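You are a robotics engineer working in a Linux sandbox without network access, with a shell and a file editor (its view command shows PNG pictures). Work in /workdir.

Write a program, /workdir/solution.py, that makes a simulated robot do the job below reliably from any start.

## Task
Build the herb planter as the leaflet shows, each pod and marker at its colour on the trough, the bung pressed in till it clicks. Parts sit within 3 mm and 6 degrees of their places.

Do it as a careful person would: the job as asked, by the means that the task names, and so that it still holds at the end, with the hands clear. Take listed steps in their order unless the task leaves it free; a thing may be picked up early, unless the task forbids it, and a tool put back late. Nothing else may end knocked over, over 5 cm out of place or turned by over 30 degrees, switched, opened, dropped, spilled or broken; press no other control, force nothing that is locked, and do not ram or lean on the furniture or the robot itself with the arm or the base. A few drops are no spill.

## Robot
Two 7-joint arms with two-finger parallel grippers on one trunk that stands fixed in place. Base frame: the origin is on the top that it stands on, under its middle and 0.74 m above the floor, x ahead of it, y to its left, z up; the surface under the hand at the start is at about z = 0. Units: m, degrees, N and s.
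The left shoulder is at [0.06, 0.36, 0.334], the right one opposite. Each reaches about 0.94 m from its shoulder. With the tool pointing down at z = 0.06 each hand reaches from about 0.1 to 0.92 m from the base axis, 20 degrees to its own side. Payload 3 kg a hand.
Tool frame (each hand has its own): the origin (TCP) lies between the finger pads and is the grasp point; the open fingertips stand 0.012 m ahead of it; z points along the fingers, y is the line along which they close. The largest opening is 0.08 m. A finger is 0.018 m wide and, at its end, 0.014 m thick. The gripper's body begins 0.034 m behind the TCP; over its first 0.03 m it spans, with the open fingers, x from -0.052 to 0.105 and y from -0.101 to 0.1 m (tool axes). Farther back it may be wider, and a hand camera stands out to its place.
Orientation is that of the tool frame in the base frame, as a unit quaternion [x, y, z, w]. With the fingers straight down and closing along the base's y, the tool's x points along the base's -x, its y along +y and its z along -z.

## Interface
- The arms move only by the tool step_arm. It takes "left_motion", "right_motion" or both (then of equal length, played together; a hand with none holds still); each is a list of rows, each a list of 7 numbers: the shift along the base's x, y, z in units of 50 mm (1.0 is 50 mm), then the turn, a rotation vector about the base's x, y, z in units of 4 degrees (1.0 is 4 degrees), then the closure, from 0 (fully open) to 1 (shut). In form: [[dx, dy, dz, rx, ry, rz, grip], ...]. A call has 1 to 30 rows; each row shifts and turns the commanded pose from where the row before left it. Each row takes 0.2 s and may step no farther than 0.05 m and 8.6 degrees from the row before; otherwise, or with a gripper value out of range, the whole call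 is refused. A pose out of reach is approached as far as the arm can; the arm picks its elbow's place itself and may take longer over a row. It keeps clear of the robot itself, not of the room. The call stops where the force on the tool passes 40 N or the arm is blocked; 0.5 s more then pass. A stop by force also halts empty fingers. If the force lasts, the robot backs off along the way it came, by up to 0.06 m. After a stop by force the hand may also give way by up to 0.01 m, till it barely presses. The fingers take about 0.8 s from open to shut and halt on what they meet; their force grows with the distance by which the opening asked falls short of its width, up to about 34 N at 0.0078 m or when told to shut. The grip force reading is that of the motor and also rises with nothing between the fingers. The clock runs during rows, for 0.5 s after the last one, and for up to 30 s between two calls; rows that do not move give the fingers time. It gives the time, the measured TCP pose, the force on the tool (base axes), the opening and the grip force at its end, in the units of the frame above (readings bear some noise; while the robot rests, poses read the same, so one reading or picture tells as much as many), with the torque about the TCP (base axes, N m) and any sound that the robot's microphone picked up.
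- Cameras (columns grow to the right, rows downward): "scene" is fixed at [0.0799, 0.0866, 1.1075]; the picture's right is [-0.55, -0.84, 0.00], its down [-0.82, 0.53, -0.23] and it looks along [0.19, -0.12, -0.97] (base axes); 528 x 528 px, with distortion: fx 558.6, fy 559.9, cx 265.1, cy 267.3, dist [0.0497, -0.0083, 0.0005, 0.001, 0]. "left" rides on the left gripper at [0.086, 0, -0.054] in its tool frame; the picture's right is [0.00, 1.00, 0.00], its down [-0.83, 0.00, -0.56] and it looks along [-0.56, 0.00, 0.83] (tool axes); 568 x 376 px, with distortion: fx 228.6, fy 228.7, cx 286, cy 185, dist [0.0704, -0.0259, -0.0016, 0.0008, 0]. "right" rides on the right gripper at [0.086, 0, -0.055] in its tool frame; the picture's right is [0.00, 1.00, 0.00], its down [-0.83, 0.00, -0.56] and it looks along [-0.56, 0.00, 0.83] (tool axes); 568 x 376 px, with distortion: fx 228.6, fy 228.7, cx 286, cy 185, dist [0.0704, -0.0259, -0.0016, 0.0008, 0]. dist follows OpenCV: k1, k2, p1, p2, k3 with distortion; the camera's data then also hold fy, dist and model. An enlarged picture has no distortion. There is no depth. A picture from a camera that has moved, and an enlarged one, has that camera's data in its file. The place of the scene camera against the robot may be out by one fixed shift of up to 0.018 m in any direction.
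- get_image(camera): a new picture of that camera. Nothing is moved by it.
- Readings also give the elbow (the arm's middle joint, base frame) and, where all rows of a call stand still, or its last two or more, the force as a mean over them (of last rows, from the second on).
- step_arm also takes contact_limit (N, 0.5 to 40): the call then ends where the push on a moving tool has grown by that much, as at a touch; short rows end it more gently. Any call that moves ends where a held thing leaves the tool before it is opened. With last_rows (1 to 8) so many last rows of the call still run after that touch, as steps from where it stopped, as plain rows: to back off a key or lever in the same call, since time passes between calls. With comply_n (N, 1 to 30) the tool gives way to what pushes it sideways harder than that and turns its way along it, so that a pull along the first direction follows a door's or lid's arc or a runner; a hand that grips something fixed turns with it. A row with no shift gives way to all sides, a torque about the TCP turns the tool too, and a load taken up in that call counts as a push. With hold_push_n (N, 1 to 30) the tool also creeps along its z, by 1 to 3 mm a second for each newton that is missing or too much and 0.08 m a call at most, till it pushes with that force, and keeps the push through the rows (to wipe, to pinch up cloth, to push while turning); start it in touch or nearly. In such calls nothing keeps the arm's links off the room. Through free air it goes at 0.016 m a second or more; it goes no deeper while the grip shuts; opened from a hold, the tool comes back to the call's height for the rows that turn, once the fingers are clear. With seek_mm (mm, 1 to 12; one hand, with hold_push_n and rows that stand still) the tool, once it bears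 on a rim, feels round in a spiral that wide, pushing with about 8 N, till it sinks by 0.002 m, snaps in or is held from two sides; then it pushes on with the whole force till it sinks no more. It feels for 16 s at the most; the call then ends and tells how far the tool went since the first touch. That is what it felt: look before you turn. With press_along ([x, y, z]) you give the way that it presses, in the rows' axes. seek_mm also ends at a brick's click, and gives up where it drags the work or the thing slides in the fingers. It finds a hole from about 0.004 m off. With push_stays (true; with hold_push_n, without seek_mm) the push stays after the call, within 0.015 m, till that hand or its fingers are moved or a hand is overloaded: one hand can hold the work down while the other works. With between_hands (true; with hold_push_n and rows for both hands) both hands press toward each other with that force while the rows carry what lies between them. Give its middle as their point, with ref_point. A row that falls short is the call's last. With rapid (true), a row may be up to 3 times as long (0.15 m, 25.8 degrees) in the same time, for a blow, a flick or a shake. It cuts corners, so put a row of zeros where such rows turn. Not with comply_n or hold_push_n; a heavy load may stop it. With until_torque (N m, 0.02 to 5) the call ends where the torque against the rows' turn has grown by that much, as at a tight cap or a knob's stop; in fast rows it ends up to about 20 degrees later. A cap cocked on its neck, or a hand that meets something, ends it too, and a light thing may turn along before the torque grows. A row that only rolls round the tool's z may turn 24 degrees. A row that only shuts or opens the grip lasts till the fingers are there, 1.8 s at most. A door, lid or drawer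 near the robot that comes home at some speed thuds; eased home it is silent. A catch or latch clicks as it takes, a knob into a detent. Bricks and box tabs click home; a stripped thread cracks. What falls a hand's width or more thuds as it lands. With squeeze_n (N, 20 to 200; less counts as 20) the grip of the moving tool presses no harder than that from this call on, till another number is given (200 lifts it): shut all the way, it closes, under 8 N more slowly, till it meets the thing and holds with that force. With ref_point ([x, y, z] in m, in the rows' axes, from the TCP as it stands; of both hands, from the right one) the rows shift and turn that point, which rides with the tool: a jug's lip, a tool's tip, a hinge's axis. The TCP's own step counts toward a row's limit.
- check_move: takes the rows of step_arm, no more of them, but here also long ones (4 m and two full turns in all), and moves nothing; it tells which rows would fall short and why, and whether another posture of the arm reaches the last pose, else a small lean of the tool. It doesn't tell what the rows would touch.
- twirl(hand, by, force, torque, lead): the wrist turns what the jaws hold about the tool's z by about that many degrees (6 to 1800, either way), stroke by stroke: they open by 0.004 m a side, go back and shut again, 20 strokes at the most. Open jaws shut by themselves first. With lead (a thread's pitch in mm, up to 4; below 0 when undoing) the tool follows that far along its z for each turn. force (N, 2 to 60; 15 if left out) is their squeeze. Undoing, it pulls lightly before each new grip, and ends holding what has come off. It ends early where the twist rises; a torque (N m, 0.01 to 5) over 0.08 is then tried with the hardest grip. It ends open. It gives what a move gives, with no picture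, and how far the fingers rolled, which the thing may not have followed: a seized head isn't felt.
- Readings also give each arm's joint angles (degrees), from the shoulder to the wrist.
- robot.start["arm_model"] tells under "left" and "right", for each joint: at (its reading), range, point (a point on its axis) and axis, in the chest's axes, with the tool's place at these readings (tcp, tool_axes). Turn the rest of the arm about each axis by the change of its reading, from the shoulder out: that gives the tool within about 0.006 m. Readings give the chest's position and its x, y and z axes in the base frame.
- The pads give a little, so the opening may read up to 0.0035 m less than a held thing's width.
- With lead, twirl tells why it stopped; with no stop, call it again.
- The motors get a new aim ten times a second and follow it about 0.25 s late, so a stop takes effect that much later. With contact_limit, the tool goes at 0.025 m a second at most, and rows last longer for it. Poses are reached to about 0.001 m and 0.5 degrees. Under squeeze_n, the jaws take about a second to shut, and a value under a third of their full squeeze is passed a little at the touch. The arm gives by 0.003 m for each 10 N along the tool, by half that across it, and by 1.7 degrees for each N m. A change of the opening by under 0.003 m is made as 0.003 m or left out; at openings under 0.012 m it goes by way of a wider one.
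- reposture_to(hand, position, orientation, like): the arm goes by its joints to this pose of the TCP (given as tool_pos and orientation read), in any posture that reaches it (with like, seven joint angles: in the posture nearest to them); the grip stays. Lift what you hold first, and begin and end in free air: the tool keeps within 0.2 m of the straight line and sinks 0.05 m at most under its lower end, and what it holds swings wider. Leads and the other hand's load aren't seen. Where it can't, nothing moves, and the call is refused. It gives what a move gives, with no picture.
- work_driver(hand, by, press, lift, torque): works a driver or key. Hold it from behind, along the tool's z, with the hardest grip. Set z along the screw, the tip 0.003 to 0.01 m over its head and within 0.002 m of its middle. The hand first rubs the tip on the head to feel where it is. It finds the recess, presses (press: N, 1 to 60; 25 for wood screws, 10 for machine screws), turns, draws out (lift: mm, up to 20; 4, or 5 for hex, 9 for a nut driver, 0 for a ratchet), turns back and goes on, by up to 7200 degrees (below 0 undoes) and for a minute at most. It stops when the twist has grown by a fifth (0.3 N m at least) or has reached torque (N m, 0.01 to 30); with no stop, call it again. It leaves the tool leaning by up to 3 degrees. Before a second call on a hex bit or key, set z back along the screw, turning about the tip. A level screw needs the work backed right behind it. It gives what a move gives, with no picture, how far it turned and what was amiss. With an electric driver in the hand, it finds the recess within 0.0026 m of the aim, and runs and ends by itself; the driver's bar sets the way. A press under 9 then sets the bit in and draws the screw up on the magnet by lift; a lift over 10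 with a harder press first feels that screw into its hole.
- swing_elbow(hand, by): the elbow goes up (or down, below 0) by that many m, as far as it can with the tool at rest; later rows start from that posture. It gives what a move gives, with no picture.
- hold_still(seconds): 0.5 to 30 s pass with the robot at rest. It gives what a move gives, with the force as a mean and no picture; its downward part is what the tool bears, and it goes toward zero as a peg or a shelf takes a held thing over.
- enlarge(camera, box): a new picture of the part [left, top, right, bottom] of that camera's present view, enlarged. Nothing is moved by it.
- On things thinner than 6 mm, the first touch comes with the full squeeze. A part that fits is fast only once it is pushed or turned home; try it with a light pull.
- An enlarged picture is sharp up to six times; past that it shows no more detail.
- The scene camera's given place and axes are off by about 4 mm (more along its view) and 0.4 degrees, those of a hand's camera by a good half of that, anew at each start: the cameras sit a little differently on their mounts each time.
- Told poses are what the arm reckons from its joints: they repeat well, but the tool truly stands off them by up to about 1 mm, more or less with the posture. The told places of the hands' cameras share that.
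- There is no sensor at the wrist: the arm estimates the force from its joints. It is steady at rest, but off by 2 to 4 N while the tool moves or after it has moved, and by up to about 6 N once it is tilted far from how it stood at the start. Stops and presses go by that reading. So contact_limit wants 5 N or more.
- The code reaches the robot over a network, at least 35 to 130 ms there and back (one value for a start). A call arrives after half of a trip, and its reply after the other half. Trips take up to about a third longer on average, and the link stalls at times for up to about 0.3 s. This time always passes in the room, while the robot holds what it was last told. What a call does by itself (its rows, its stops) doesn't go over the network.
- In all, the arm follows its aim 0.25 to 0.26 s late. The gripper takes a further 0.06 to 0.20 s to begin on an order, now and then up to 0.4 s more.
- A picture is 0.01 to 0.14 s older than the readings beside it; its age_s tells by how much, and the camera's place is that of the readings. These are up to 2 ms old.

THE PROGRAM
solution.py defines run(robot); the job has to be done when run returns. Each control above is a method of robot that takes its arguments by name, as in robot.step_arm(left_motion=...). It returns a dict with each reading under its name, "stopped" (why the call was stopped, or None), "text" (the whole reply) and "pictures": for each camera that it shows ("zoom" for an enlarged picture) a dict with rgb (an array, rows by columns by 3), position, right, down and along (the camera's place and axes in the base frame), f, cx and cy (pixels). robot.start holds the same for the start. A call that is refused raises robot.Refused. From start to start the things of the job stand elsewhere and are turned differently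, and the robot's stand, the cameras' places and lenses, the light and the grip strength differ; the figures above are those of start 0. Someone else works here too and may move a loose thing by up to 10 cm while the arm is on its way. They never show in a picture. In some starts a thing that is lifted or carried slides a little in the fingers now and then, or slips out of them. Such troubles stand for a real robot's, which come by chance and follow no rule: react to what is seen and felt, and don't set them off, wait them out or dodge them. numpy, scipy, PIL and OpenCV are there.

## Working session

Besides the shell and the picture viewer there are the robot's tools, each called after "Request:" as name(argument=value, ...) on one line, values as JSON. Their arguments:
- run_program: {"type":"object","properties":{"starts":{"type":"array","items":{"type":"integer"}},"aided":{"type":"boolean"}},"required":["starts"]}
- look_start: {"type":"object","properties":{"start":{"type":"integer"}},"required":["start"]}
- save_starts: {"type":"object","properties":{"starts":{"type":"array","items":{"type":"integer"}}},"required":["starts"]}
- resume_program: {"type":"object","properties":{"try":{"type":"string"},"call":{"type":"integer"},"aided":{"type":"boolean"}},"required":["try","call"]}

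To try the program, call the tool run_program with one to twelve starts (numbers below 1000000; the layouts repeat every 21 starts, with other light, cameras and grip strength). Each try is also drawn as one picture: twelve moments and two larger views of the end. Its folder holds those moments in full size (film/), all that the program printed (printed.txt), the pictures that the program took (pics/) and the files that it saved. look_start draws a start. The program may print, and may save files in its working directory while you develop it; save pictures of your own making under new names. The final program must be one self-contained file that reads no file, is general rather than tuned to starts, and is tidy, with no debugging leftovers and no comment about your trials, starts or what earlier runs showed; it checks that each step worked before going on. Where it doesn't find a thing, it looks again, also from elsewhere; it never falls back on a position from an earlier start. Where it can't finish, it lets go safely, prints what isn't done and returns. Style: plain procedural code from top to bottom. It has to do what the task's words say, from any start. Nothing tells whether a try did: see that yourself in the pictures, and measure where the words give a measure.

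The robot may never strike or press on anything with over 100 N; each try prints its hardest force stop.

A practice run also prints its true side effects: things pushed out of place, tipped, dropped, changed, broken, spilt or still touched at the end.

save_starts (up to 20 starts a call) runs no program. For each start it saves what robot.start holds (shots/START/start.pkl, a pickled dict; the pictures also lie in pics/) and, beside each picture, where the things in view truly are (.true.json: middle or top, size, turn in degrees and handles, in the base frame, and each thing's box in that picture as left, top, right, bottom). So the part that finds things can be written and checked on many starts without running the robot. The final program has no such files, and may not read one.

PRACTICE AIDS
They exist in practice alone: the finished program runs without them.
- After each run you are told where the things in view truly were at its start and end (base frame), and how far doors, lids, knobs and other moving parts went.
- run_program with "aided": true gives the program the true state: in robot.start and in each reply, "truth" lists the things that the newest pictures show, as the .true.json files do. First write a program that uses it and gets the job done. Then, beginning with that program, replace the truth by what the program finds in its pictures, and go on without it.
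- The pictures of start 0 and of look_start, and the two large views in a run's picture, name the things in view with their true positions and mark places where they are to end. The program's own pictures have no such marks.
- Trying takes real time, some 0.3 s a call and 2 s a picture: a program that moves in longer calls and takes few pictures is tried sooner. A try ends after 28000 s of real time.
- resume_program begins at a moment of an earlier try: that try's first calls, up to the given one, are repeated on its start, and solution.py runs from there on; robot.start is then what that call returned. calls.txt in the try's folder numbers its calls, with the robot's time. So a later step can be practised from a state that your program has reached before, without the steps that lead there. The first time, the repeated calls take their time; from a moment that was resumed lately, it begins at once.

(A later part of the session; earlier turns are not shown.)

```bash
cd /workdir && cat src/55_colour.py src/60_fit.py src/65_find.py
```

```text
# ---------------------------------------------------------------- colours

# Ranges of log(red / green), log(blue / green) and log brightness for each colour, and how soft their ends are.
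COLOURS = {
    'trough': [(-0.12, 0.01, -0.50, -0.20, 3.3, 6, 0.025)],
    'cream': [(0.05, 0.18, -0.36, -0.17, 4.3, 6, 0.02), (-0.02, 0.12, -0.25, 0.03, 5.47, 6, 0.02)],
    'white': [(-0.03, 0.04, -0.08, 0.03, 5.2, 6, 0.02), (0.0, 0.12, -0.22, -0.05, 5.42, 6, 0.02)],
    'black': [(-0.03, 0.14, -0.2, 0.0, 0, 3.6, 0.03), (0.04, 0.13, -0.16, -0.04, 0, 4.7, 0.025)],
    'brown': [(0.15, 0.36, -0.45, -0.15, 0, 4.2, 0.03)],
    'wood': [(0.22, 0.42, -0.7, -0.38, 4.1, 5.4, 0.04)],
    'teal': [(-0.5, -0.19, -0.12, 0.16, 3.3, 5.5, 0.025)],
    'green': [(-0.8, -0.33, -1.0, -0.42, 0, 6, 0.06)],
    'purple': [(0.22, 0.65, 0.28, 0.75, 0, 6, 0.06)],
    'yellow': [(0.0, 0.4, -1.9, -0.85, 3.3, 6, 0.06)],
    'orange': [(0.5, 0.9, -1.1, -0.45, 3.3, 6, 0.06)],
    'red': [(0.85, 1.4, -0.42, -0.05, 3.3, 6, 0.06)],
}
TROUGH_TINT = np.array([-0.025, -0.27])


def tint_of(rgb):
    logs = np.log(rgb + np.float32(8))
    return logs[..., 0] - logs[..., 1], logs[..., 2] - logs[..., 1], logs.sum(-1) / 3


def likeness(view, colour, rgb):
    """From 0 to 1, how well some pixels of a view match a colour."""
    red, blue, light = tint_of(rgb)
    cast = np.float32(now['colour cast'][view['hand']])
    best = 0
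    for *ends, softness in COLOURS[colour]:
        excess = sum(((value - np.clip(value, low, high)) / soft) ** 2 for value, low, high, soft
                     in zip((red - cast[0], blue - cast[1], light), ends[::2], ends[1::2], (softness, softness, 0.1)))
        best = np.maximum(best, np.exp(-0.5 * excess))
    return best


def colour_map(view, colour):
    """Where a view shows a colour; black has to be darker than its surroundings, which a broad shadow is not."""
    like = likeness(view, colour, view['smooth'])
    if colour == 'black':
        light = tint_of(cv2.GaussianBlur(view['smooth'], (0, 0), 1.5))[2]
        size = int(min(75 * view['f'] / view['told'][2, 3], 200))
        like *= np.clip((cv2.morphologyEx(light, cv2.MORPH_CLOSE, np.ones((size, size))) - light) / 0.3, 0, 1)
    return like


def edge_weight(view, colour, contrast, inside, outside):
    """How much a step in a picture looks like the border of a piece of this colour."""
    if colour in ('glass', 'teal'):
        return 0.8 * contrast ** 2 / (contrast ** 2 + 0.03 ** 2)
    if colour == 'clear':
        veiled = np.where(outside.mean(-1) < 55, inside[..., 1] > outside[..., 1], inside[..., 0] < outside[..., 0])
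        return 0.8 * veiled * contrast ** 2 / (contrast ** 2 + 0.04 ** 2)
    match = likeness(view, colour, inside) * (1 - 0.5 * likeness(view, colour, outside))
    return contrast ** 2 / (contrast ** 2 + 0.07 ** 2) * (0.3 + 0.7 * match)


def balance_colours(views, trough):
    """Takes each camera's colour cast from the top of the trough."""
    spots = carry(trough, [(u, v, TOP) for u in np.arange(-155, 156, 10) for v in (45, -47)])
    for hand in HANDS:
        samples = []
        for view in views:
            pixels = project(view, spots)
            if view['hand'] == hand:
                columns, rows = pixels[in_picture(view, pixels)].round().astype(int).T
                samples.extend(view['smooth'][rows, columns])
        samples = np.array([sample for sample in samples if 60 < sample[1] < 235])
        if len(samples) > 10:
            now['colour cast'][hand] = np.clip(np.median(tint_of(samples)[:2], axis=1) - TROUGH_TINT, -0.12, 0.12)
# ---------------------------------------------------------------- fitting a part's outline to pictures

def piece_edges(solid, eye):
    """Points and directions along the rims, edges and outlines of one solid."""
    shape, at, size = solid
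    lines, points, tangents = [], [], []
    heights = [-size[2], size[2]] if size[2] > 0.1 else [size[2]]
    if shape == 'box':
        corners = np.array([(-1, -1), (1, -1), (1, 1), (-1, 1)]) * size[:2]
        lines += [([*corners[k - 1], z], [*corners[k], z]) for k in range(4) for z in heights]
        lines += [([*corner, -size[2]], [*corner, size[2]]) for corner in corners]
    else:
        for z in heights:
            radius = size[int(z > 0)]
            around = np.linspace(0, 2 * np.pi, int(14 + 1.3 * radius), endpoint=False)
            points.append(np.stack([radius * np.cos(around), radius * np.sin(around), np.full(len(around), z)], 1))
            tangents.append(np.stack([-np.sin(around), np.cos(around), 0 * around], 1))
        x, y, z = (eye - at[:3, 3]) @ at[:3, :3]
        cosine = (size[:2].mean() + z * (size[1] - size[0]) / (2 * size[2])) / np.hypot(x, y)
        if abs(cosine) < 1:
            for a in np.arctan2(y, x) + np.array([-1, 1]) * np.arccos(cosine):
                lines.append([[r * np.cos(a), r * np.sin(a), z] for r, z in zip(size[:2], (-size[2], size[2]))])
    for start, end in np.array(lines):
        length = np.linalg.norm(end - start)
        if length > 3:
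            count = int(1.6 * length ** 0.55)
            points.append(start + ((np.arange(count) + 1) / (count + 1))[:, None] * (end - start))
            tangents.append(np.tile((end - start) / length, (count, 1)))
    return carry(at, np.vstack(points)), np.vstack(tangents) @ at[:3, :3].T


def outline(kind, pose, eye):
    """The edges of a part that show from the eye: points, tangents, outward normals and the colour inside."""
    colours = np.array([colour for colour, _ in PIECES[kind]] + ['none'])
    solids = placed(pose, [solid for _, solid in PIECES[kind]])
    edges = [piece_edges(solid, eye) for solid in solids]
    owner = np.concatenate([[k] * len(points) for k, (points, _) in enumerate(edges)])
    points, tangents = (np.vstack(column) for column in zip(*edges))
    normals = unit(np.cross(points - eye, tangents))
    probes = unit(np.vstack([points - 0.15 * normals, points + 0.15 * normals]) - eye)
    ranges = np.linalg.norm(points - eye, axis=1)
    depths = np.array([ray_entry(solid, eye, probes) for solid in solids] + [np.full(len(probes), 1e6)])
    clear = np.isin(colours, ('clear', 'glass'))
    depths[np.ix_(clear, np.tile(~clear[owner], 2))] = np.inf
    first, depths = depths.argmin(0).reshape(2, -1), depths.min(0).reshape(2, -1)
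    flipped = first[0] != owner
    normals[flipped] *= -1
    inner, outer = np.where(flipped, first[::-1], first)
    beyond = np.where(flipped, depths[0], depths[1]) - ranges
    keep = (inner == owner) & (beyond > -0.8) & ((colours[inner] != colours[outer]) | (beyond > 4))
    marks = colours[owner] == 'mark'
    normals[marks] *= -1
    inside = colours[np.where(marks, outer, owner)]
    keep &= inside != 'none'
    return points[keep], tangents[keep], normals[keep], inside[keep]


def hand_solids(tool, opening):
    """The gripper, for telling what it hides."""
    solids = [box([-22, -102, -110], [22, 102, -33]), box([-54, -18, -90], [-28, 18, -43])]
    for side in (1, -1):
        solids += [slab(21, 17, -7, 13, 0, side * (opening / 2 + 6.5)), slab(22, 18, -19, -7, 0, side * (opening / 2 + 14)),
                   slab(22, 22, -34, -19, 0, side * (opening / 2 + 17))]
    return placed(tool, solids)


def edge_candidates(view, kind, pose, hiders, reach):
    """For each visible edge point of a part, the four likeliest steps in the picture within reach (mm) of it."""
    camera = camera_of(view)
    eye = camera[:3, 3]
    points, tangents, normals, colours = outline(kind, pose, eye)
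    keep = in_picture(view, project(view, points, camera), 3) & ((points - eye) @ camera[:3, 2] > 20)
    keep[keep] = ~hidden(hiders + hand_solids(view['tool'], view['opening']), eye, points[keep] + 0.7 * normals[keep])
    if keep.sum() < 4:
        return None
    points, tangents, normals, colours = points[keep], tangents[keep], normals[keep], colours[keep]
    pixels = project(view, points, camera)
    across = (project(view, points + 0.1 * normals, camera) - pixels) * 10
    along = unit(project(view, points + 0.1 * tangents, camera) - pixels)
    pixel_size = 1 / np.linalg.norm(across, axis=1)
    count = int(np.clip(reach / np.median(pixel_size), 4, 60) / 0.7) + 4
    offsets = 0.7 * np.arange(-count, count + 1) * pixel_size[:, None]
    grid = pixels[:, None] + offsets[..., None] * across[:, None]
    profile = sum(cv2.remap(view['smooth'], np.float32(grid + k * along[:, None]), None, cv2.INTER_LINEAR,
                            borderMode=cv2.BORDER_REPLICATE) for k in (-1.3, 0, 1.3)) / 3
    slope = np.linalg.norm(profile[:, 2:] - profile[:, :-2], axis=2)
    before, middle, after = slope[:, 2:-4], slope[:, 3:-3], slope[:, 4:-2]
    places = offsets[:, 4:-4] + 0.35 * pixel_size[:, None] * np.clip((before - after) / (before - 2 * middle + after - 1e-6), -1, 1)
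    inside, outside = profile[:, 1:-7], profile[:, 7:-1]
    contrast = middle / (profile[:, 4:-4].mean(2) + 25)
    weights = np.zeros(middle.shape)
    for colour in set(colours):
        rows = colours == colour
        weights[rows] = edge_weight(view, colour, contrast[rows], inside[rows], outside[rows])
    weights *= (middle > before) & (middle >= after)
    best = np.argsort(-weights * np.exp(-0.3 * (places / reach) ** 2), axis=1)[:, :4]
    return {'points': points, 'normals': normals, 'places': np.take_along_axis(places, best, 1),
            'weights': np.take_along_axis(weights, best, 1), 'blur': np.hypot(0.6 * pixel_size, 0.12)}


def shows(view, points):
    """Whether the box round these points reaches into a view."""
    pixels = project(view, points)
    return (pixels.max(0) > 0).all() and (pixels.min(0) < view['rgb'].shape[1::-1]).all()


def joined(matches):
    return {key: np.concatenate([match[key] for match in matches]) for key in matches[0]}


def motion_rates(match, pivot):
    """How each edge point moves outward with the shifts and turns of a frame."""
    lever = np.cross(match['points'] - pivot[:3, 3], match['normals'])
    return np.hstack([match['normals'] @ pivot[:3, :3], np.radians(lever @ pivot[:3, :3])])


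def agreement(match, moves, width):
    """For each set of outward moves and each edge point, how well its candidates agree with the move."""
    misses = (match['places'] - moves[..., None]) / np.hypot(match['blur'], width)[:, None]
    return match['weights'] / (1 + 0.5 * misses ** 2) ** 2


def search_motion(match, rates, spread, slack):
    """The motion within its spread that most edge points agree on, by narrowing random trials."""
    chance = np.random.default_rng(1)
    some = slice(None, None, 1 + len(rates) // 260)
    match, rates = {key: value[some] for key, value in match.items()}, rates[some]
    middle, scatter = np.zeros(len(spread)), np.diag(spread ** 2)
    for _ in range(5):
        trials = chance.multivariate_normal(middle, scatter, 350, method='cholesky')
        trials[0] = middle
        width = np.hypot(slack, 0.35 * np.sqrt(((rates @ scatter) * rates).sum(1).mean()))
        scores = agreement(match, trials @ rates.T, width).max(-1).mean(-1) * (1 - 0.012 * ((trials / spread) ** 2).sum(1))
        elite = trials[np.argsort(-scores)[:18]]
        middle, scatter = elite[:9].mean(0), np.cov(elite.T) + 0.08 * scatter
    return middle


def settle_motion(match, rates, spread, motion, origin, slack):
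    """Robust least squares from a first motion; gives the motion and its covariance."""
    index = np.arange(len(rates))
    for width in slack + np.array([0.8, 0.5, 0.3, 0.15, 0.05, 0, 0]):
        votes = agreement(match, rates @ motion, width)
        pick = votes.argmax(1)
        weights = votes[index, pick] / (match['blur'] ** 2 + slack ** 2) * min(1, 3 * len(spread) ** 2 / len(rates))
        information = rates.T @ (weights[:, None] * rates) + np.diag(spread ** -2)
        motion = np.linalg.solve(information, rates.T @ (weights * match['places'][index, pick]) + origin / spread ** 2)
    return motion, np.linalg.inv(information)


def fit(views, kind, pose, spread, hiders, pivot=None, slack=0.3):
    """Fits a part to pictures from a first pose, which may be off by spread (three shifts, three turns of the
    pivot frame). Gives the pose, the share of its outline that is seen, and how many points could be seen."""
    spread = np.array(spread, float)
    pivot = frame(carry(pose, middle_of(kind))) if pivot is None else pivot
    views = [view for view in views if shows(view, carry(pose, corners_of(kind)))]
    total, score, count = np.zeros(6), 0, 0
    reach = 2 * spread[:3].max() + np.radians(2 * spread[3:].max()) * min(span_of(kind), 120) / 2 + 1
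    for stage, reach in enumerate((reach, reach / 3 + 1, 1.5)):
        matches = [edge_candidates(view, kind, pose, hiders, reach) for view in views]
        matches = [match for match in matches if match]
        if not matches:
            return pose, 0, 0
        match = joined(matches)
        rates = motion_rates(match, pivot)
        motion = search_motion(match, rates, spread / (1 + 2 * stage), slack) if stage < 2 else np.zeros(6)
        motion, _ = settle_motion(match, rates, spread, motion, -total, slack)
        step = pivot @ frame(motion[:3], turn(motion[3:])) @ inverse(pivot)
        pose, pivot, total = trued(step @ pose), shifted(pivot, pivot[:3, :3] @ motion[:3]), total + motion
        score, count = agreement(match, rates @ motion, slack + 0.15).max(1).mean(), len(rates)
    return pose, score, count


def calibrate(views, trough):
    """Finds the trough's pose together with how each hand's camera sits on its mount."""
    spread = np.array([8, 8, 0.5, 0.1, 0.1, 3] + [2, 2, 2, 0.3, 0.3, 0.3] * 2)
    total = np.zeros(18)
    for reach, slack in ((10, 3), (6, 1.5), (3, 0.6), (2, 0.3)):
        matches, rates = [], []
        for view in views:
            match = edge_candidates(view, 'trough', trough, [], reach)
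            if match:
                own = -motion_rates(match, camera_of(view))
                matches.append(match)
                rates.append(np.hstack([motion_rates(match, trough)] + [own * (view['hand'] == hand) for hand in HANDS]))
        motion, _ = settle_motion(joined(matches), np.vstack(rates), spread, np.zeros(18), -total, slack)
        total += motion
        steps = [frame(step[:3], turn(step[3:])) for step in motion.reshape(3, 6)]
        trough = trough @ steps[0]
        for hand, step in zip(HANDS, steps[1:]):
            now['camera fix'][hand] = now['camera fix'][hand] @ step
    return trough
# ---------------------------------------------------------------- finding things

SURE, LIKELY = 0.4, 0.27
CELL = 3.0
AREA = np.array([[40.0, -720], [680, 500]])


def telling_colours(kind):
    """The colour that gives a part away, then its others that show well."""
    colours = [colour for colour, _ in PIECES[kind] if colour not in ('mark', 'clear', 'glass', 'white') or kind == 'bar']
    return [colour for colour in dict.fromkeys(colours) if colour != 'mark']


def colour_volume(views, colours, height):
    """For each cell of the space over the table, the share of the views that show one of these colours there."""
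    size = tuple(int(n) for n in (AREA[1] - AREA[0]) / CELL)
    levels = np.arange(0, height + 2 * CELL, 2 * CELL)
    sums = np.zeros((len(levels), size[1], size[0], 2), np.float32)
    for view in views:
        like = np.max([colour_map(view, colour) for colour in colours], 0)
        layers = np.dstack([like, np.ones_like(like)]).astype(np.float32)
        lens = np.array([[view['f'], 0, view['centre'][0]], [0, view['f'], view['centre'][1]], [0, 0, 1]])
        mapping = lens @ inverse(camera_of(view))[:3]
        x, y = np.meshgrid(np.arange(size[0], dtype=np.float32), np.arange(size[1], dtype=np.float32))
        for level, z in enumerate(levels):
            plane = mapping @ np.array([[CELL, 0, AREA[0, 0]], [0, CELL, AREA[0, 1]], [0, 0, z], [0, 0, 1]])
            ahead = np.float32(plane[2, 0]) * x + np.float32(plane[2, 1]) * y + np.float32(plane[2, 2]) > 60
            sums[level] += cv2.warpPerspective(layers, plane, size, flags=cv2.INTER_LINEAR | cv2.WARP_INVERSE_MAP) * ahead[..., None]
    return sums[..., 0] / (sums[..., 1] + 0.3)


def volume_at(volume, points):
    cells = np.rint((points - [*AREA[0], 0]) / [CELL, CELL, 2 * CELL]).astype(int)
    x, y, z = (np.clip(cells[..., k], 0, volume.shape[2 - k] - 1) for k in range(3))
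    return volume[z, y, x]


@lru_cache(None)
def probes_of(kind):
    """Points inside the telling piece of a part, inside the whole of it, and just outside it."""
    colours = telling_colours(kind)
    low, high = corners_of(kind)[[0, -1]]
    cloud = np.random.default_rng(2).uniform(low - 8, high + 8, (30000, 3))
    depth = [distance([solid for colour, solid in PIECES[kind] if colour in some], cloud) for some in (colours[:1], colours)]
    openings = [(shape, at, size + [0, 0, 20]) for colour, (shape, at, size) in PIECES[kind] if colour == 'mark']
    if kind == 'plate':
        depth = [np.maximum(d, -distance(openings, cloud)) for d in depth]
    inner = [cloud[d < 0.3 * d.min()][:30] for d in depth]
    return inner[0], inner[1], cloud[(depth[1] > 4) & (depth[1] < 7)][:50]


def guesses(views, kind, floors, count, tilts=None):
    """Resting poses of a kind of part that the colours in the views speak for, best first."""
    colours = telling_colours(kind)
    height = max(floors) + min(span_of(kind), 170 if is_round(kind) else 72)
    telling = colour_volume(views, colours[:1], height)
    whole = telling if len(colours) == 1 else colour_volume(views, colours, height)
    key, inner, outer = probes_of(kind)
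    anchor = key[np.argmin(np.linalg.norm(key - key.mean(0), axis=1))]
    found = []
    for floor in floors:
        for tilt in RESTS[family(kind)] if tilts is None else tilts:
            upright = is_round(kind) and tilt in (0, 180)
            yaws = [0] if upright else np.arange(0, 360, min(20, 800 / span_of(kind)))
            rest = resting(kind, tilt, 0, [0, 0, floor])
            level = telling[min(int(round(carry(rest, anchor)[2] / (2 * CELL))), len(telling) - 1)]
            seeds = np.argwhere(level > max(0.2, 0.4 * level.max()))[:, ::-1] * CELL + AREA[0]
            seeds = np.pad(seeds[::1 + len(seeds) // (6000 if upright else 1200)], ((0, 0), (0, 1)))
            for yaw in yaws if len(seeds) else []:
                pose = frame(axes=rot(2, yaw)) @ rest
                pose[:2, 3] -= carry(pose, anchor)[:2]
                around = carry(pose, outer)
                shares = [volume_at(volume, seeds[:, None] + points).mean(1) for volume, points in (
                    (telling, carry(pose, key)), (whole, carry(pose, inner)), (whole, around[around[:, 2] > floor - 5]))]
                scores = (shares[0] + shares[1]) / 2 - 0.7 * shares[2]
                for _ in range(count):
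                    best = scores.argmax()
                    found.append((scores[best], tilt, shifted(pose, seeds[best])))
                    scores[np.linalg.norm(seeds - seeds[best], axis=1) < 25] = -1
    chosen = []
    for score, tilt, pose in sorted(found, key=lambda guess: -guess[0]):
        near = [other for _, other, at in chosen if np.linalg.norm(carry(at, anchor) - carry(pose, anchor)) < 25]
        if score > 0.08 and tilt not in near and len(chosen) < count:
            chosen.append((score, tilt, pose))
    return chosen


def levelled(kind, pose):
    """The same pose of a part; a round one is spun so that its x axis lies level."""
    if not is_round(kind):
        return pose
    across = np.cross(UP, pose[:3, 2]) + [1e-4, 0, 0]
    across = unit(across - (across @ pose[:3, 2]) * pose[:3, 2])
    return frame(pose[:3, 3], np.array([across, np.cross(pose[:3, 2], across), pose[:3, 2]]).T)


def spun_like(kind, pose, like):
    """The same pose of a part; a round one is spun so that it differs least from another pose."""
    return frame(pose[:3, 3], tip_onto(like[:3, 2], pose[:3, 2]) @ like[:3, :3]) if is_round(kind) else pose


def rated(views, part, guess, spreads=([6, 6, 2, 5, 5, 8], [2, 2, 2, 5, 5, 4])):
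    """Fits a part from a guess. Gives a score for the match, which falls if the pose is impossible, and the pose."""
    pose, score, seen, hiders = guess, 1, 0, solids_around(part)
    for spread in spreads:
        if score > 0.1:
            pose, score, seen = fit(views, part['kind'], pose, spread, hiders, slack=0.5)
    gap = support_gap(part, pose)
    return score * seen / (seen + 25) / (1 + max(0, gap - 2) / 12 + max(0, -gap - 2) / 5), pose


def stood_up(views, part, score, pose):
    """Prefers the pose in which a part stands square on its floor, unless the pictures speak against it."""
    tilt = 180 * round(tilt_of(pose) / 180)
    if abs(tilt_of(pose) - tilt) > 9:
        return score, pose
    middle = middle_of(part['kind'])
    axes = tip_onto(pose[:3, 2], UP * np.cos(np.radians(tilt))) @ pose[:3, :3]
    square = frame(carry(pose, middle) - axes @ middle, axes)
    lowest = carry(square, corners_of(part['kind']))[:, 2].min()
    floor = min([0, MAT_TOP, lowest + 3], key=lambda height: abs(height - lowest))
    square = shifted(square, UP * (floor - lowest) * (floor in (0, MAT_TOP)))
    square_score, square = rated(views, part, square, [[1.5, 1.5, 1.2, 0.2, 0.2, 2]])
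    return (max(score, square_score), square) if square_score > 0.88 * score else (score, pose)


def best_of(entries):
    return max(entries, key=lambda entry: entry[0])


def locate(views, parts, floors):
    """Looks in some views for lost parts of one kind, and notes the poses of those that it finds."""
    kind, parts = parts[0]['kind'], list(parts)
    tried = [rated(views, parts[0], guess) for _, _, guess in guesses(views, kind, floors, 2 + 4 * len(parts))]
    homes = [now['mat'] @ frame(place) for place in HOLDER_PLACES.get(family(kind), [])]
    for home in homes + [seat_pose(part['bound for']) for part in parts if part['bound for']]:
        score, pose = rated(views, parts[0], home, [[1, 1, 0.5, 0.3, 0.3, 0.5]])
        tried.append((1.3 * score * (support_gap(parts[0], pose) > -2.5), pose))
    for _ in range(len(parts) + 2):
        if not tried or not parts:
            break
        score, pose = best_of(tried)
        middle = carry(pose, middle_of(kind))
        if score < SURE or (kind == 'bung' and score < 0.7):
            lowest = carry(pose, surface_of(kind))[:, 2].min()
            spot = [*middle[:2], max([height for height in floors if height < lowest + 5] or [0])]
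            rests = [resting(kind, tilt, yaw, spot) for tilt in RESTS[family(kind)] + [22]
                     for yaw in ([0] if is_round(kind) and tilt % 180 == 0 else range(0, 360, 45))]
            score, pose = best_of([(score, pose)] + [rated(views, parts[0], rest) for rest in rests])
            score, pose = best_of([(score, pose), rated(views, parts[0], pose)])
        score, pose = stood_up(views, parts[0], score, pose)
        body = placed(pose, solids_of(kind))
        tried = [(rating, at) for rating, at in tried if distance(body, carry(at, surface_of(kind)), 5).min() > -3
                 and np.linalg.norm(carry(at, middle_of(kind)) - middle) > 12]
        if score > LIKELY:
            parts.pop(0).update(pose=levelled(kind, pose), score=score)


def find_trough(views):
    """The trough's pose, from its colour and then its edges; None if it is not in the views."""
    volume = colour_volume(views, ['trough'], TOP)
    top = np.argwhere(cv2.blur(volume[int(TOP / (2 * CELL))], (5, 5)) > 0.4)[:, ::-1] * CELL + AREA[0]
    if len(top) < 200:
        return None
    best = (0.3, None)
    middle = np.median(top, axis=0)
    top = top[np.linalg.norm(top - middle, axis=1) < 200]
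    along = np.linalg.eigh(np.cov(top.T))[1][:, 1]
    for yaw in heading(along) + np.array([0, 180]):
        for slide in (0, -25, 25):
            pose = frame([*top.mean(0), 0], rot(2, yaw)) @ frame([slide, 0, 0])
            for spread in ([14, 9, 1, 0.2, 0.2, 3], [4, 4, 1, 0.2, 0.2, 1]):
                pose, score, _ = fit(views, 'trough', pose, spread, [], slack=1.5)
            best = max(best, (score, pose), key=lambda entry: entry[0])
    return best[1]


def samples_at(view, points):
    """A view's colours at a grid of points, and which of the points it shows."""
    pixels = project(view, points)
    return cv2.remap(view['smooth'], np.float32(pixels), None, cv2.INTER_LINEAR), in_picture(view, pixels)


def find_leaflet(views):
    """A solid round the leaflet, which leans back behind the mat: in its plane the views agree on its print."""
    sheet = np.stack(np.broadcast_arrays(np.arange(-140.0, 140, 2), 0, np.arange(70.0, 200, 2)[:, None]), -1)
    best = (-np.inf, None)
    for back in range(160, 230, 3):
        for yaw in np.arange(-7.5, 8, 1.5):
            pose = now['mat'] @ frame([0, back, 0], rot(2, yaw) @ rot(0, -30))
            prints = []
            for view in views:
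                colours, shown = samples_at(view, carry(pose, sheet))
                if shown.mean() > 0.15:
                    light = np.log(colours.mean(2) + 8)
                    detail = cv2.GaussianBlur(light, (0, 0), 1.2) - cv2.GaussianBlur(light, (0, 0), 5)
                    prints.append(np.clip(detail, -0.1, 0.1) * cv2.erode(np.uint8(shown), np.ones((13, 13))))
            best = best_of([best, ((np.sum(prints, 0) ** 2).sum() - np.sum(np.square(prints)), pose)])
    return placed(best[1], [box([-245, -3, 0], [320, 60, 325])])[0]


def read_labels(views):
    """The colours of the three labels on the trough's front, from its left; None if they are not all seen."""
    patch = np.stack(np.broadcast_arrays(np.arange(-21.0, 22, 3), -53.5, np.array([[25.0], [28.0]])), -1)
    votes, solids = np.zeros((3, len(HERBS))), solids_around()
    for view in views:
        eye = camera_of(view)[:3, 3]
        if angle(eye - now['trough'][:3, 3], -now['trough'][:3, 1]) > 70:
            continue
        for k in range(3):
            points = carry(now['trough'], patch + [(k - 1) * PITCH, 0, 0])
            colours, shown = samples_at(view, points)
            shown &= ~hidden(solids, eye, points.reshape(-1, 3)).reshape(shown.shape)
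            votes[k] += [(likeness(view, herb, 2 * colours) * shown).sum() for herb in HERBS]
    order = votes.argmax(1)
    return [HERBS[k] for k in order] if len(set(order)) == 3 and votes.max(1).min() > 4 else None
```

```bash
cd /workdir && cat src/70_plan.py src/75_survey.py
```

```text
# ---------------------------------------------------------------- choosing how to hold a part

# For each kind: the point between the pads, the width there, how far ahead of the TCP it lies, and a cost.
GRIPS = {
    'plate': [((x, 0, 8), 23.2, 6, 0) for x in (-33, 33)],
    'basket': [((0, 0, 51), 52, 9.5, 0), ((0, 0, 35), 41, 4, 4)],
    'pod': [((0, 0, 57), 34.6, 8.5, 0), ((0, 0, 48), 34.6, 4, 3)],
    'dome': [((0, 0, 48), 16, 7, 0), ((0, 0, 22), 59, 4, 5)],
    'marker': [((0, 0, 36), 34, 3, 0)],
    'bung': [((0, 0, 15), 27.5, 6, 0)],
    'tube': [((0, 0, 74), 19.6, 3, 0)],
    'float': [((0, 0, 93), 12.5, 5, 0)],
    'post': [((0, 0, 145), 14, 3, 0), ((0, 0, 100), 14, 5, 1)],
    'bar': [((x, 0, 6.5), 32, 6, 0) for x in (-120, 120)],
}
SPARE_OPENING = 10.0
STEEPEST = 61.0
EASY, HARD = 12, 36
HEIGHTS = np.array([0, 6, 14, 25, 40, 55, 70, 85, 100, 120, 145, 175, 210.0])


def turns_of(kind):
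    """The turns about its axis after which a part is the same as before."""
    return frame(axes=rot(2, np.arange(0, 360, 15) if is_round(kind) else [0]))


def own_gap(kind, tools, opening):
    """The room between the hand, at some poses in a part's frame, and that part. Fingers go into the plate's holes."""
    return ball_gap(solids_of(kind), tools, PALM_BALLS if kind == 'plate' else np.vstack([PALM_BALLS, finger_balls(opening)]), 3)


@lru_cache(None)
def holds_of(kind):
    """The ways to hold a part: the tool's pose in the part's frame, the width and a cost."""
    holds = []
    tilts = {'plate': [0], 'bar': [0, -10, 10, -20, 20]}.get(kind, np.arange(-180, 180, 7.5))
    for point, width, depth, cost in GRIPS[family(kind)]:
        for spin in [0] if is_round(kind) else [0, 180] if kind == 'bar' else [90, 270]:
            for tilt in tilts:
                for side, ahead in [(side, ahead) for side in (0, -5, 5) for ahead in {depth, (depth + 11) / 2, 11}]:
                    axes = rot(2, spin) @ rot(1, tilt) @ DOWN
                    tool = frame(point - axes @ [side, 0, ahead], axes)
                    blind = kind == 'bar' and point[0] * axes[0, 0] < 0
                    if not blind and own_gap(kind, tool, width + 7) > 2:
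                        holds.append({'tool': tool, 'width': width, 'cost': cost + abs(side) / 2.5 + (ahead - depth) / 2})
    return holds


def tight_holds(part):
    """For a round part that stands too near to something for the usual holds: the roomiest of many random ones."""
    kind, solids, chance = part['kind'], solids_around(part), np.random.default_rng(3)
    point, width, depth, _ = GRIPS[family(kind)][0]
    low, high = np.array([-360, -14, -180, -6, depth]), np.array([360, 14, 180, 6, 12])
    trials = chance.uniform(low, high, (40000, 5))
    for scatter in (1, 0.6, 0.4, 0.2):
        spin, roll, tilt, side, ahead = trials.T[..., None]
        axes = (rot(2, spin) @ rot(0, roll) @ rot(1, tilt) @ DOWN)[:, 0]
        holds = frame(point - side * axes[:, :, 0] - ahead * axes[:, :, 2], axes)
        usable = lean_cost(part['pose'] @ holds) < np.inf
        trials, holds, tools = trials[usable], holds[usable], part['pose'] @ holds[usable]
        room = np.min([ball_gap(solids, tools, PALM_BALLS, 10) - 2.4, ball_gap(BODY, tools, HULL_BALLS) - 26,
                       3 * ball_gap(solids, tools, finger_balls(width + SPARE_OPENING), 4) - 2,
                       3 * own_gap(kind, holds, width + 8) - 2], 0)
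        costs = np.abs(trials[:, 1]) / 5 + np.maximum(0, 6 - room)
        best = np.argsort(costs)[:300]
        trials = np.clip(trials[best] + scatter * chance.normal(0, [6, 3, 5, 2, 1], (15, len(best), 5)), low, high).reshape(-1, 5)
    return [{'tool': holds[k], 'width': width, 'cost': costs[k]} for k in best if room[k] > 0]


def lean_cost(tools):
    """Low for a hand that points down and closes level; infinite where it leans too far."""
    lean, slope = angle(tools[..., :3, 2], -UP), np.abs(90 - angle(tools[..., :3, 1], UP))
    return np.where((lean < STEEPEST) & (slope < 27), lean / 10 + (lean / 35) ** 2 + slope / 4, np.inf)


def approaches(part, poses, hold, opening, costs, watch):
    """The free ways of the hand down to a part in one of these poses, with the points to watch in view. Each is a
    cost, the part's pose, and the tool's poses at the part and above it."""
    kind, solids = part['kind'], solids_around(part)
    balls = np.vstack([PALM_BALLS, finger_balls(opening)])
    wanted = np.where(balls[:, 2] < -33, 12, np.where(balls[:, 2] > 5, 1.5, 4.5))
    loaded = np.vstack([balls, load_balls(kind, inverse(hold['tool']))])
    costs = costs + lean_cost(poses @ hold['tool'])
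    poses, costs = poses[costs < np.inf], costs[costs < np.inf]
    free = ball_gap(solids, poses @ hold['tool'], balls, 3) > 0.4 if len(poses) else []
    found = []
    for pose, cost in zip(poses[free], costs[free]):
        tool = pose @ hold['tool']
        path = np.array([shifted(tool, height * unit(UP - tool[2, 1] * tool[:3, 1])) for height in HEIGHTS])
        gaps = distance(solids, carry(path, loaded[:, :3]), 45) - loaded[:, 3]
        above = (gaps.min(1) > 17) & ((carry(path, loaded[:, :3])[..., 2] - loaded[:, 3]).min(1) > 94)
        above &= own_gap(kind, inverse(pose) @ path, opening) >= 3
        above &= HEIGHTS >= 40
        top = above.argmax()
        gaps = gaps[:top + 1, :len(balls)].min(0)
        if not above.any() or (gaps < wanted / 5).any() or own_gap(kind, inverse(pose) @ path, opening).min() < 0.2:
            continue
        unseen = hidden(solids, (path[3] @ MOUNT['left'])[:3, 3], carry(pose, watch)).mean()
        found.append((cost + 10 * np.maximum(0, 1 - gaps / wanted).max() ** 2 + 4 * unseen, pose, tool, path[top]))
    return found


def stance(hand, part, ways, near):
    """Of some ways down to a part, the one that an arm takes best from a posture; None if it can take none."""
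    options = [(way, postures(hand, way[3], np.arange(-197.0, 108, 6))) for way in ways]
    options = [(way, joints) for way, found in options for joints in found[joint_room(found) > 6]]
    if not options:
        return None
    joints = np.array([joints for _, joints in options])
    costs = [way[0] for way, _ in options] + posture_cost(hand, joints) + miss_cost(hand, joints) + np.abs(joints - near).max(1) / 70
    order = np.argsort(costs)[:150]
    solids, best = solids_around(part), None
    for k in order[arm_gap(hand, joints[order], solids, REST) > 13][:16]:
        if best and costs[k] >= best['cost']:
            break
        _, pose, tool, top = options[k][0]
        track = follow(hand, joints[k], [shifted(top, (tool - top)[:3, 3] * share) for share in (1 / 3, 2 / 3, 1)])
        if track is not None and arm_gap(hand, track, solids, REST).min() > 10:
            cost = costs[k] + max(0, posture_cost(hand, track[-1]) - posture_cost(hand, joints[k]))
            cost += max(0, 35 - self_gap(hand, track, REST).min()) / 5
            if best is None or cost < best['cost']:
                best = {'cost': cost, 'pose': pose, 'tool': tool, 'top': top, 'joints': joints[k]}
    return best


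def ways_to_take(part, hold):
    poses = part['pose'] @ turns_of(part['kind'])
    return approaches(part, poses, hold, hold['width'] + SPARE_OPENING, np.zeros(len(poses)), surface_of(part['kind'])[::37])


def ways_to_put(part, hold, goal):
    """Where the fingers would be in the way at its seat, a part may be let go just short of it."""
    opening = hold['width'] + SPARE_OPENING
    for short in [short for short in (0, 2.5, 6) if short == 0 or (goal['step'] and short < depth_of(part['kind']) / 3)]:
        ways = approaches(part, shifted(goal['poses'], short * UP), hold, opening, goal['costs'] + 1.5 * short, goal['watch'])
        if len(ways) > len(goal['poses']) // 8:
            break
    return ways


def cheapest(plans):
    return min(filter(None, plans), key=lambda plan: plan['cost'], default=None)


def plan_move(part, goal, holds=None):
    """The best hand, hold and stance for taking a part so that it can be put at its goal; None if there is none."""
    starts = part['pose'] @ turns_of(part['kind'])
    holds = holds_of(part['kind']) if holds is None else holds
    bounds = [hold['cost'] + lean_cost(starts @ hold['tool']).min()
              + np.min(goal['costs'] + lean_cost(goal['poses'] @ hold['tool']), initial=np.inf) for hold in holds]
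    plans = []
    for k in np.argsort(bounds):
        if bounds[k] == np.inf or len(plans) > 5 or (plans and bounds[k] + 7 > min(plan['cost'] for plan in plans)):
            break
        takes = ways_to_take(part, holds[k])
        puts = takes and ways_to_put(part, holds[k], goal)
        for hand in HANDS if puts else []:
            take = stance(hand, part, takes, joints_of(hand))
            put = take and stance(hand, part, puts, take['joints'])
            if put:
                plans.append(dict(take, part=part, hand=hand, hold=holds[k], goal=goal, cost=holds[k]['cost'] + take['cost'] + put['cost']))
    return cheapest(plans)


def seat_goal(part, step):
    """A part's seat on the trough as a goal. Flat parts keep the way they face, where they can."""
    kind, around = part['kind'], np.radians(np.arange(0, 360, 30))
    watch = np.stack([14 * np.cos(around), 14 * np.sin(around), np.full(12, depth_of(kind) + 2)], 1)
    poses = seat_pose(step) @ (turns_of(kind) if is_round(kind) else frame(axes=rot(2, [0, 180])))
    costs = 6.0 * (poses[:, :3, 0] @ part['pose'][:3, 0] < -0.5) * (not is_round(kind))
    return {'step': step, 'poses': poses, 'costs': costs, 'watch': watch}


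def free_spots(part, count):
    """Places on the mat or the table, well away from other things, where a part can be set down."""
    spots = [(u, v, MAT_TOP) for u in range(-360, 341, 20) for v in range(-100, 121, 20)]
    spots = carry(now['mat'], spots + [(u, v, 0) for u in range(-200, 321, 20) for v in (-185, -205)])
    room = distance(BODY + now['fixtures'][1:] + things_around(part), spots + 15 * UP, 110)
    merit = room - np.linalg.norm(spots - part['pose'][:3, 3], axis=1) / 12 - np.maximum(0, 260 - spots[:, 0]) / 5
    merit[room < span_of(part['kind']) / 2 + 15] = -np.inf
    chosen = []
    while len(chosen) < count and merit.max() > -np.inf:
        chosen.append(spots[merit.argmax()])
        merit[np.linalg.norm(spots - chosen[-1], axis=1) < 70] = -np.inf
    return chosen


def handiness(part, pose):
    """The cost of taking a part from a pose, with a hold that lets it be turned toward upright."""
    slant = tilt_of(pose) - min(tilt_of(pose) / 2, 45)
    holds = sorted(holds_of(part['kind']), key=lambda hold: abs(angle(hold['tool'][:3, 2], -UP) - slant) / 3 + hold['cost'])
    before, part['pose'] = part['pose'], pose
    ways = [way for hold in holds[:4] for way in ways_to_take(part, hold)]
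    stances = [stance(hand, part, ways, FOLDED) for hand in HANDS]
    part['pose'] = before
    return min([chosen['cost'] for chosen in stances if chosen] + [60]) + tilt_of(pose) / 8


def spot_goal(part, tilt):
    """Free spots as a goal, with a part resting there at a tilt or, if it is squat, so near it that it settles."""
    kind, poses, costs = part['kind'], [], []
    offs = (0, -10, 10) if tilt else (0, 10) if span_of(kind) < 70 else (0,)
    for spot in free_spots(part, 4):
        for yaw in range(0, 360, 30):
            if yaw == 0 or tilt % 180 or not is_round(kind):
                cost = handiness(part, resting(kind, tilt, yaw, spot))
            for off in offs:
                for spin in (90, 270) if is_round(kind) and tilt + off else (0,):
                    poses.append(resting(kind, tilt + off, yaw, spot) @ frame(axes=rot(2, spin)))
                    costs.append(cost + abs(off) / 4)
    best = np.argsort(costs, kind='stable')[:120]
    return {'step': None, 'poses': np.reshape(poses, (-1, 4, 4))[best], 'costs': np.array(costs)[best], 'watch': middle_of(kind)[None]}


def plan_to_spot(part):
    """A move after which a part lies better: nearer to upright, or in a roomier place."""
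    kind = part['kind']
    goals = [spot_goal(part, tilt) for tilt in RESTS[family(kind)]
             if tilt < tilt_of(part['pose']) + 12 and (tilt or family(kind) != 'marker')]
    plan = cheapest(plan_move(part, goal) for goal in goals)
    return plan_move(part, goals[-1], tight_holds(part)) if plan is None and is_round(kind) else plan


def plan_to_clear(part, step):
    """A move that takes away the loose neighbour which keeps the hands from a part."""
    loose = [other for other in now['parts'] if other is not part and other['pose'] is not None and other['seat'] is None]
    for other in sorted(loose, key=lambda other: np.linalg.norm((other['pose'] - part['pose'])[:2, 3]))[:4]:
        pose, other['pose'] = other['pose'], None
        helps = plan_move(part, seat_goal(part, step)) or plan_to_spot(part)
        other['pose'] = pose
        plan = helps and plan_to_spot(other)
        if plan:
            return plan
    return None


def plan_step(step, parts):
    """The next move for a step: of one of these parts to its seat, or, where that is hard, one that prepares for it."""
    parts, best = sorted(parts, key=lambda part: -part['pose'][0, 3]), None
    for part in parts:
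        if best is None or best['cost'] > EASY:
            best = cheapest([best, plan_move(part, seat_goal(part, step))])
    if best is None or best['cost'] > HARD:
        best = cheapest([best] + [plan_to_spot(part) for part in parts])
    return best or cheapest(plan_to_clear(part, step) for part in parts)
# ---------------------------------------------------------------- looking round

# The hand, the point that it looks at (in the mat's frame), and the bearing, slant and distance of its view.
VIEWPOINTS = [('left', (0, 20, 40), 0, 42, 340), ('left', (-60, 0, 40), -90, 12, 400), ('left', (-200, -30, 40), 180, 15, 390),
              ('right', (250, 0, 40), 0, 25, 400), ('right', (290, 0, 40), 70, 8, 420), ('right', (40, 0, 40), 100, 30, 380),
              ('right', (230, -20, 40), 180, 15, 400)]
MORE_VIEWPOINTS = [('right', (0, -50, 30), 15, 45, 300), ('right', (150, -170, 0), -150, 10, 340), ('left', (-280, 0, 30), 20, 25, 360),
                   ('left', (-120, -160, 0), 160, 10, 340), ('right', (400, 30, 0), -40, 20, 380), ('left', (0, 110, 30), -90, 0, 330)]
SEARCH_ORDER = ['plate', 'bar', 'post', 'float', 'tube', 'pod', 'marker', 'bung', 'dome', 'basket']


def views_from(hand, target, bearing, slant, reach):
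    return wide_views(hand) if aim_camera(hand, np.array(target, float), bearing, slant, reach) else []


def views_over_mat(hand, target, *sight):
    return views_from(hand, carry(now['mat'], target), *sight)


def lost_parts():
    return [part for part in now['parts'] if part['pose'] is None]


def locate_lost(views, floors=(0, MAT_TOP)):
    for kind in sorted(dict.fromkeys(part['kind'] for part in lost_parts()), key=lambda kind: SEARCH_ORDER.index(family(kind))):
        locate(views, [part for part in lost_parts() if part['kind'] == kind], floors)


def sight_trough():
    """Looks down on the table from high up until the trough is seen; gives the views."""
    views = []
    for hand, target, bearing in (('left', (330, -90, 30), 0), ('left', (330, 60, 30), -60), ('right', (330, -240, 30), 60)):
        views += views_from(hand, target, bearing, 5, 470)
        trough = find_trough(views) if views else None
        if trough is not None:
            return views, trough
    return views, None


def survey():
    """Finds the trough, the leaflet and the parts, and gives the order of the herbs' labels; None if that fails."""
    views, trough = sight_trough()
    if trough is None:
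        return None
    now['mat'] = trough
    for viewpoint in VIEWPOINTS:
        views += views_over_mat(*viewpoint)
    now['mat'] = now['trough'] = calibrate(views, trough)
    balance_colours(views, now['trough'])
    fixtures = placed(now['mat'], GROUND + HOLDERS) + [find_leaflet(views)]
    for viewpoint in MORE_VIEWPOINTS + [None]:
        now['fixtures'] = fixtures
        locate_lost(views)
        herbs = read_labels(views)
        if viewpoint is None or (herbs and not lost_parts()):
            return herbs
        now['fixtures'] = fixtures + UNSEEN[:2]
        views += views_over_mat(*viewpoint)


def regain_trough():
    """Finds the trough anew after it has been moved."""
    _, trough = sight_trough()
    if trough is None:
        raise Setback('the trough is nowhere to be seen')
    set_trough(trough @ frame(axes=rot(2, 180 * (trough[:3, 0] @ now['trough'][:3, 0] < 0))))


def search(part):
    """Looks for a lost part: round the place where it was last seen, then everywhere."""
    spot = np.array([*part['last seen'][:2], 30])
    hand = 'left' if spot[1] > now['mat'][1, 3] else 'right'
    inward = -90 if hand == 'left' else 90
    sights = [(hand, spot, inward, 5, 340), (hand, spot, 0, 25, 340), (hand, spot, 180, 15, 340), (OTHER[hand], spot, -inward, 15, 380)]
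    sights += [(hand, carry(now['mat'], target), *sight) for hand, target, *sight in VIEWPOINTS + MORE_VIEWPOINTS]
    views, part['sought'] = [], True
    for count, sight in enumerate(sights, 1):
        views += views_from(*sight)
        if count in (2, 4, 8, 11, len(sights)) and views:
            locate_lost(views)
            if part['pose'] is None:
                locate_lost(views, (SEAT_HEIGHTS['post'][0], TOP, SEAT_HEIGHTS['dome'][0]))
            if part['pose'] is not None:
                return True
    return False
```

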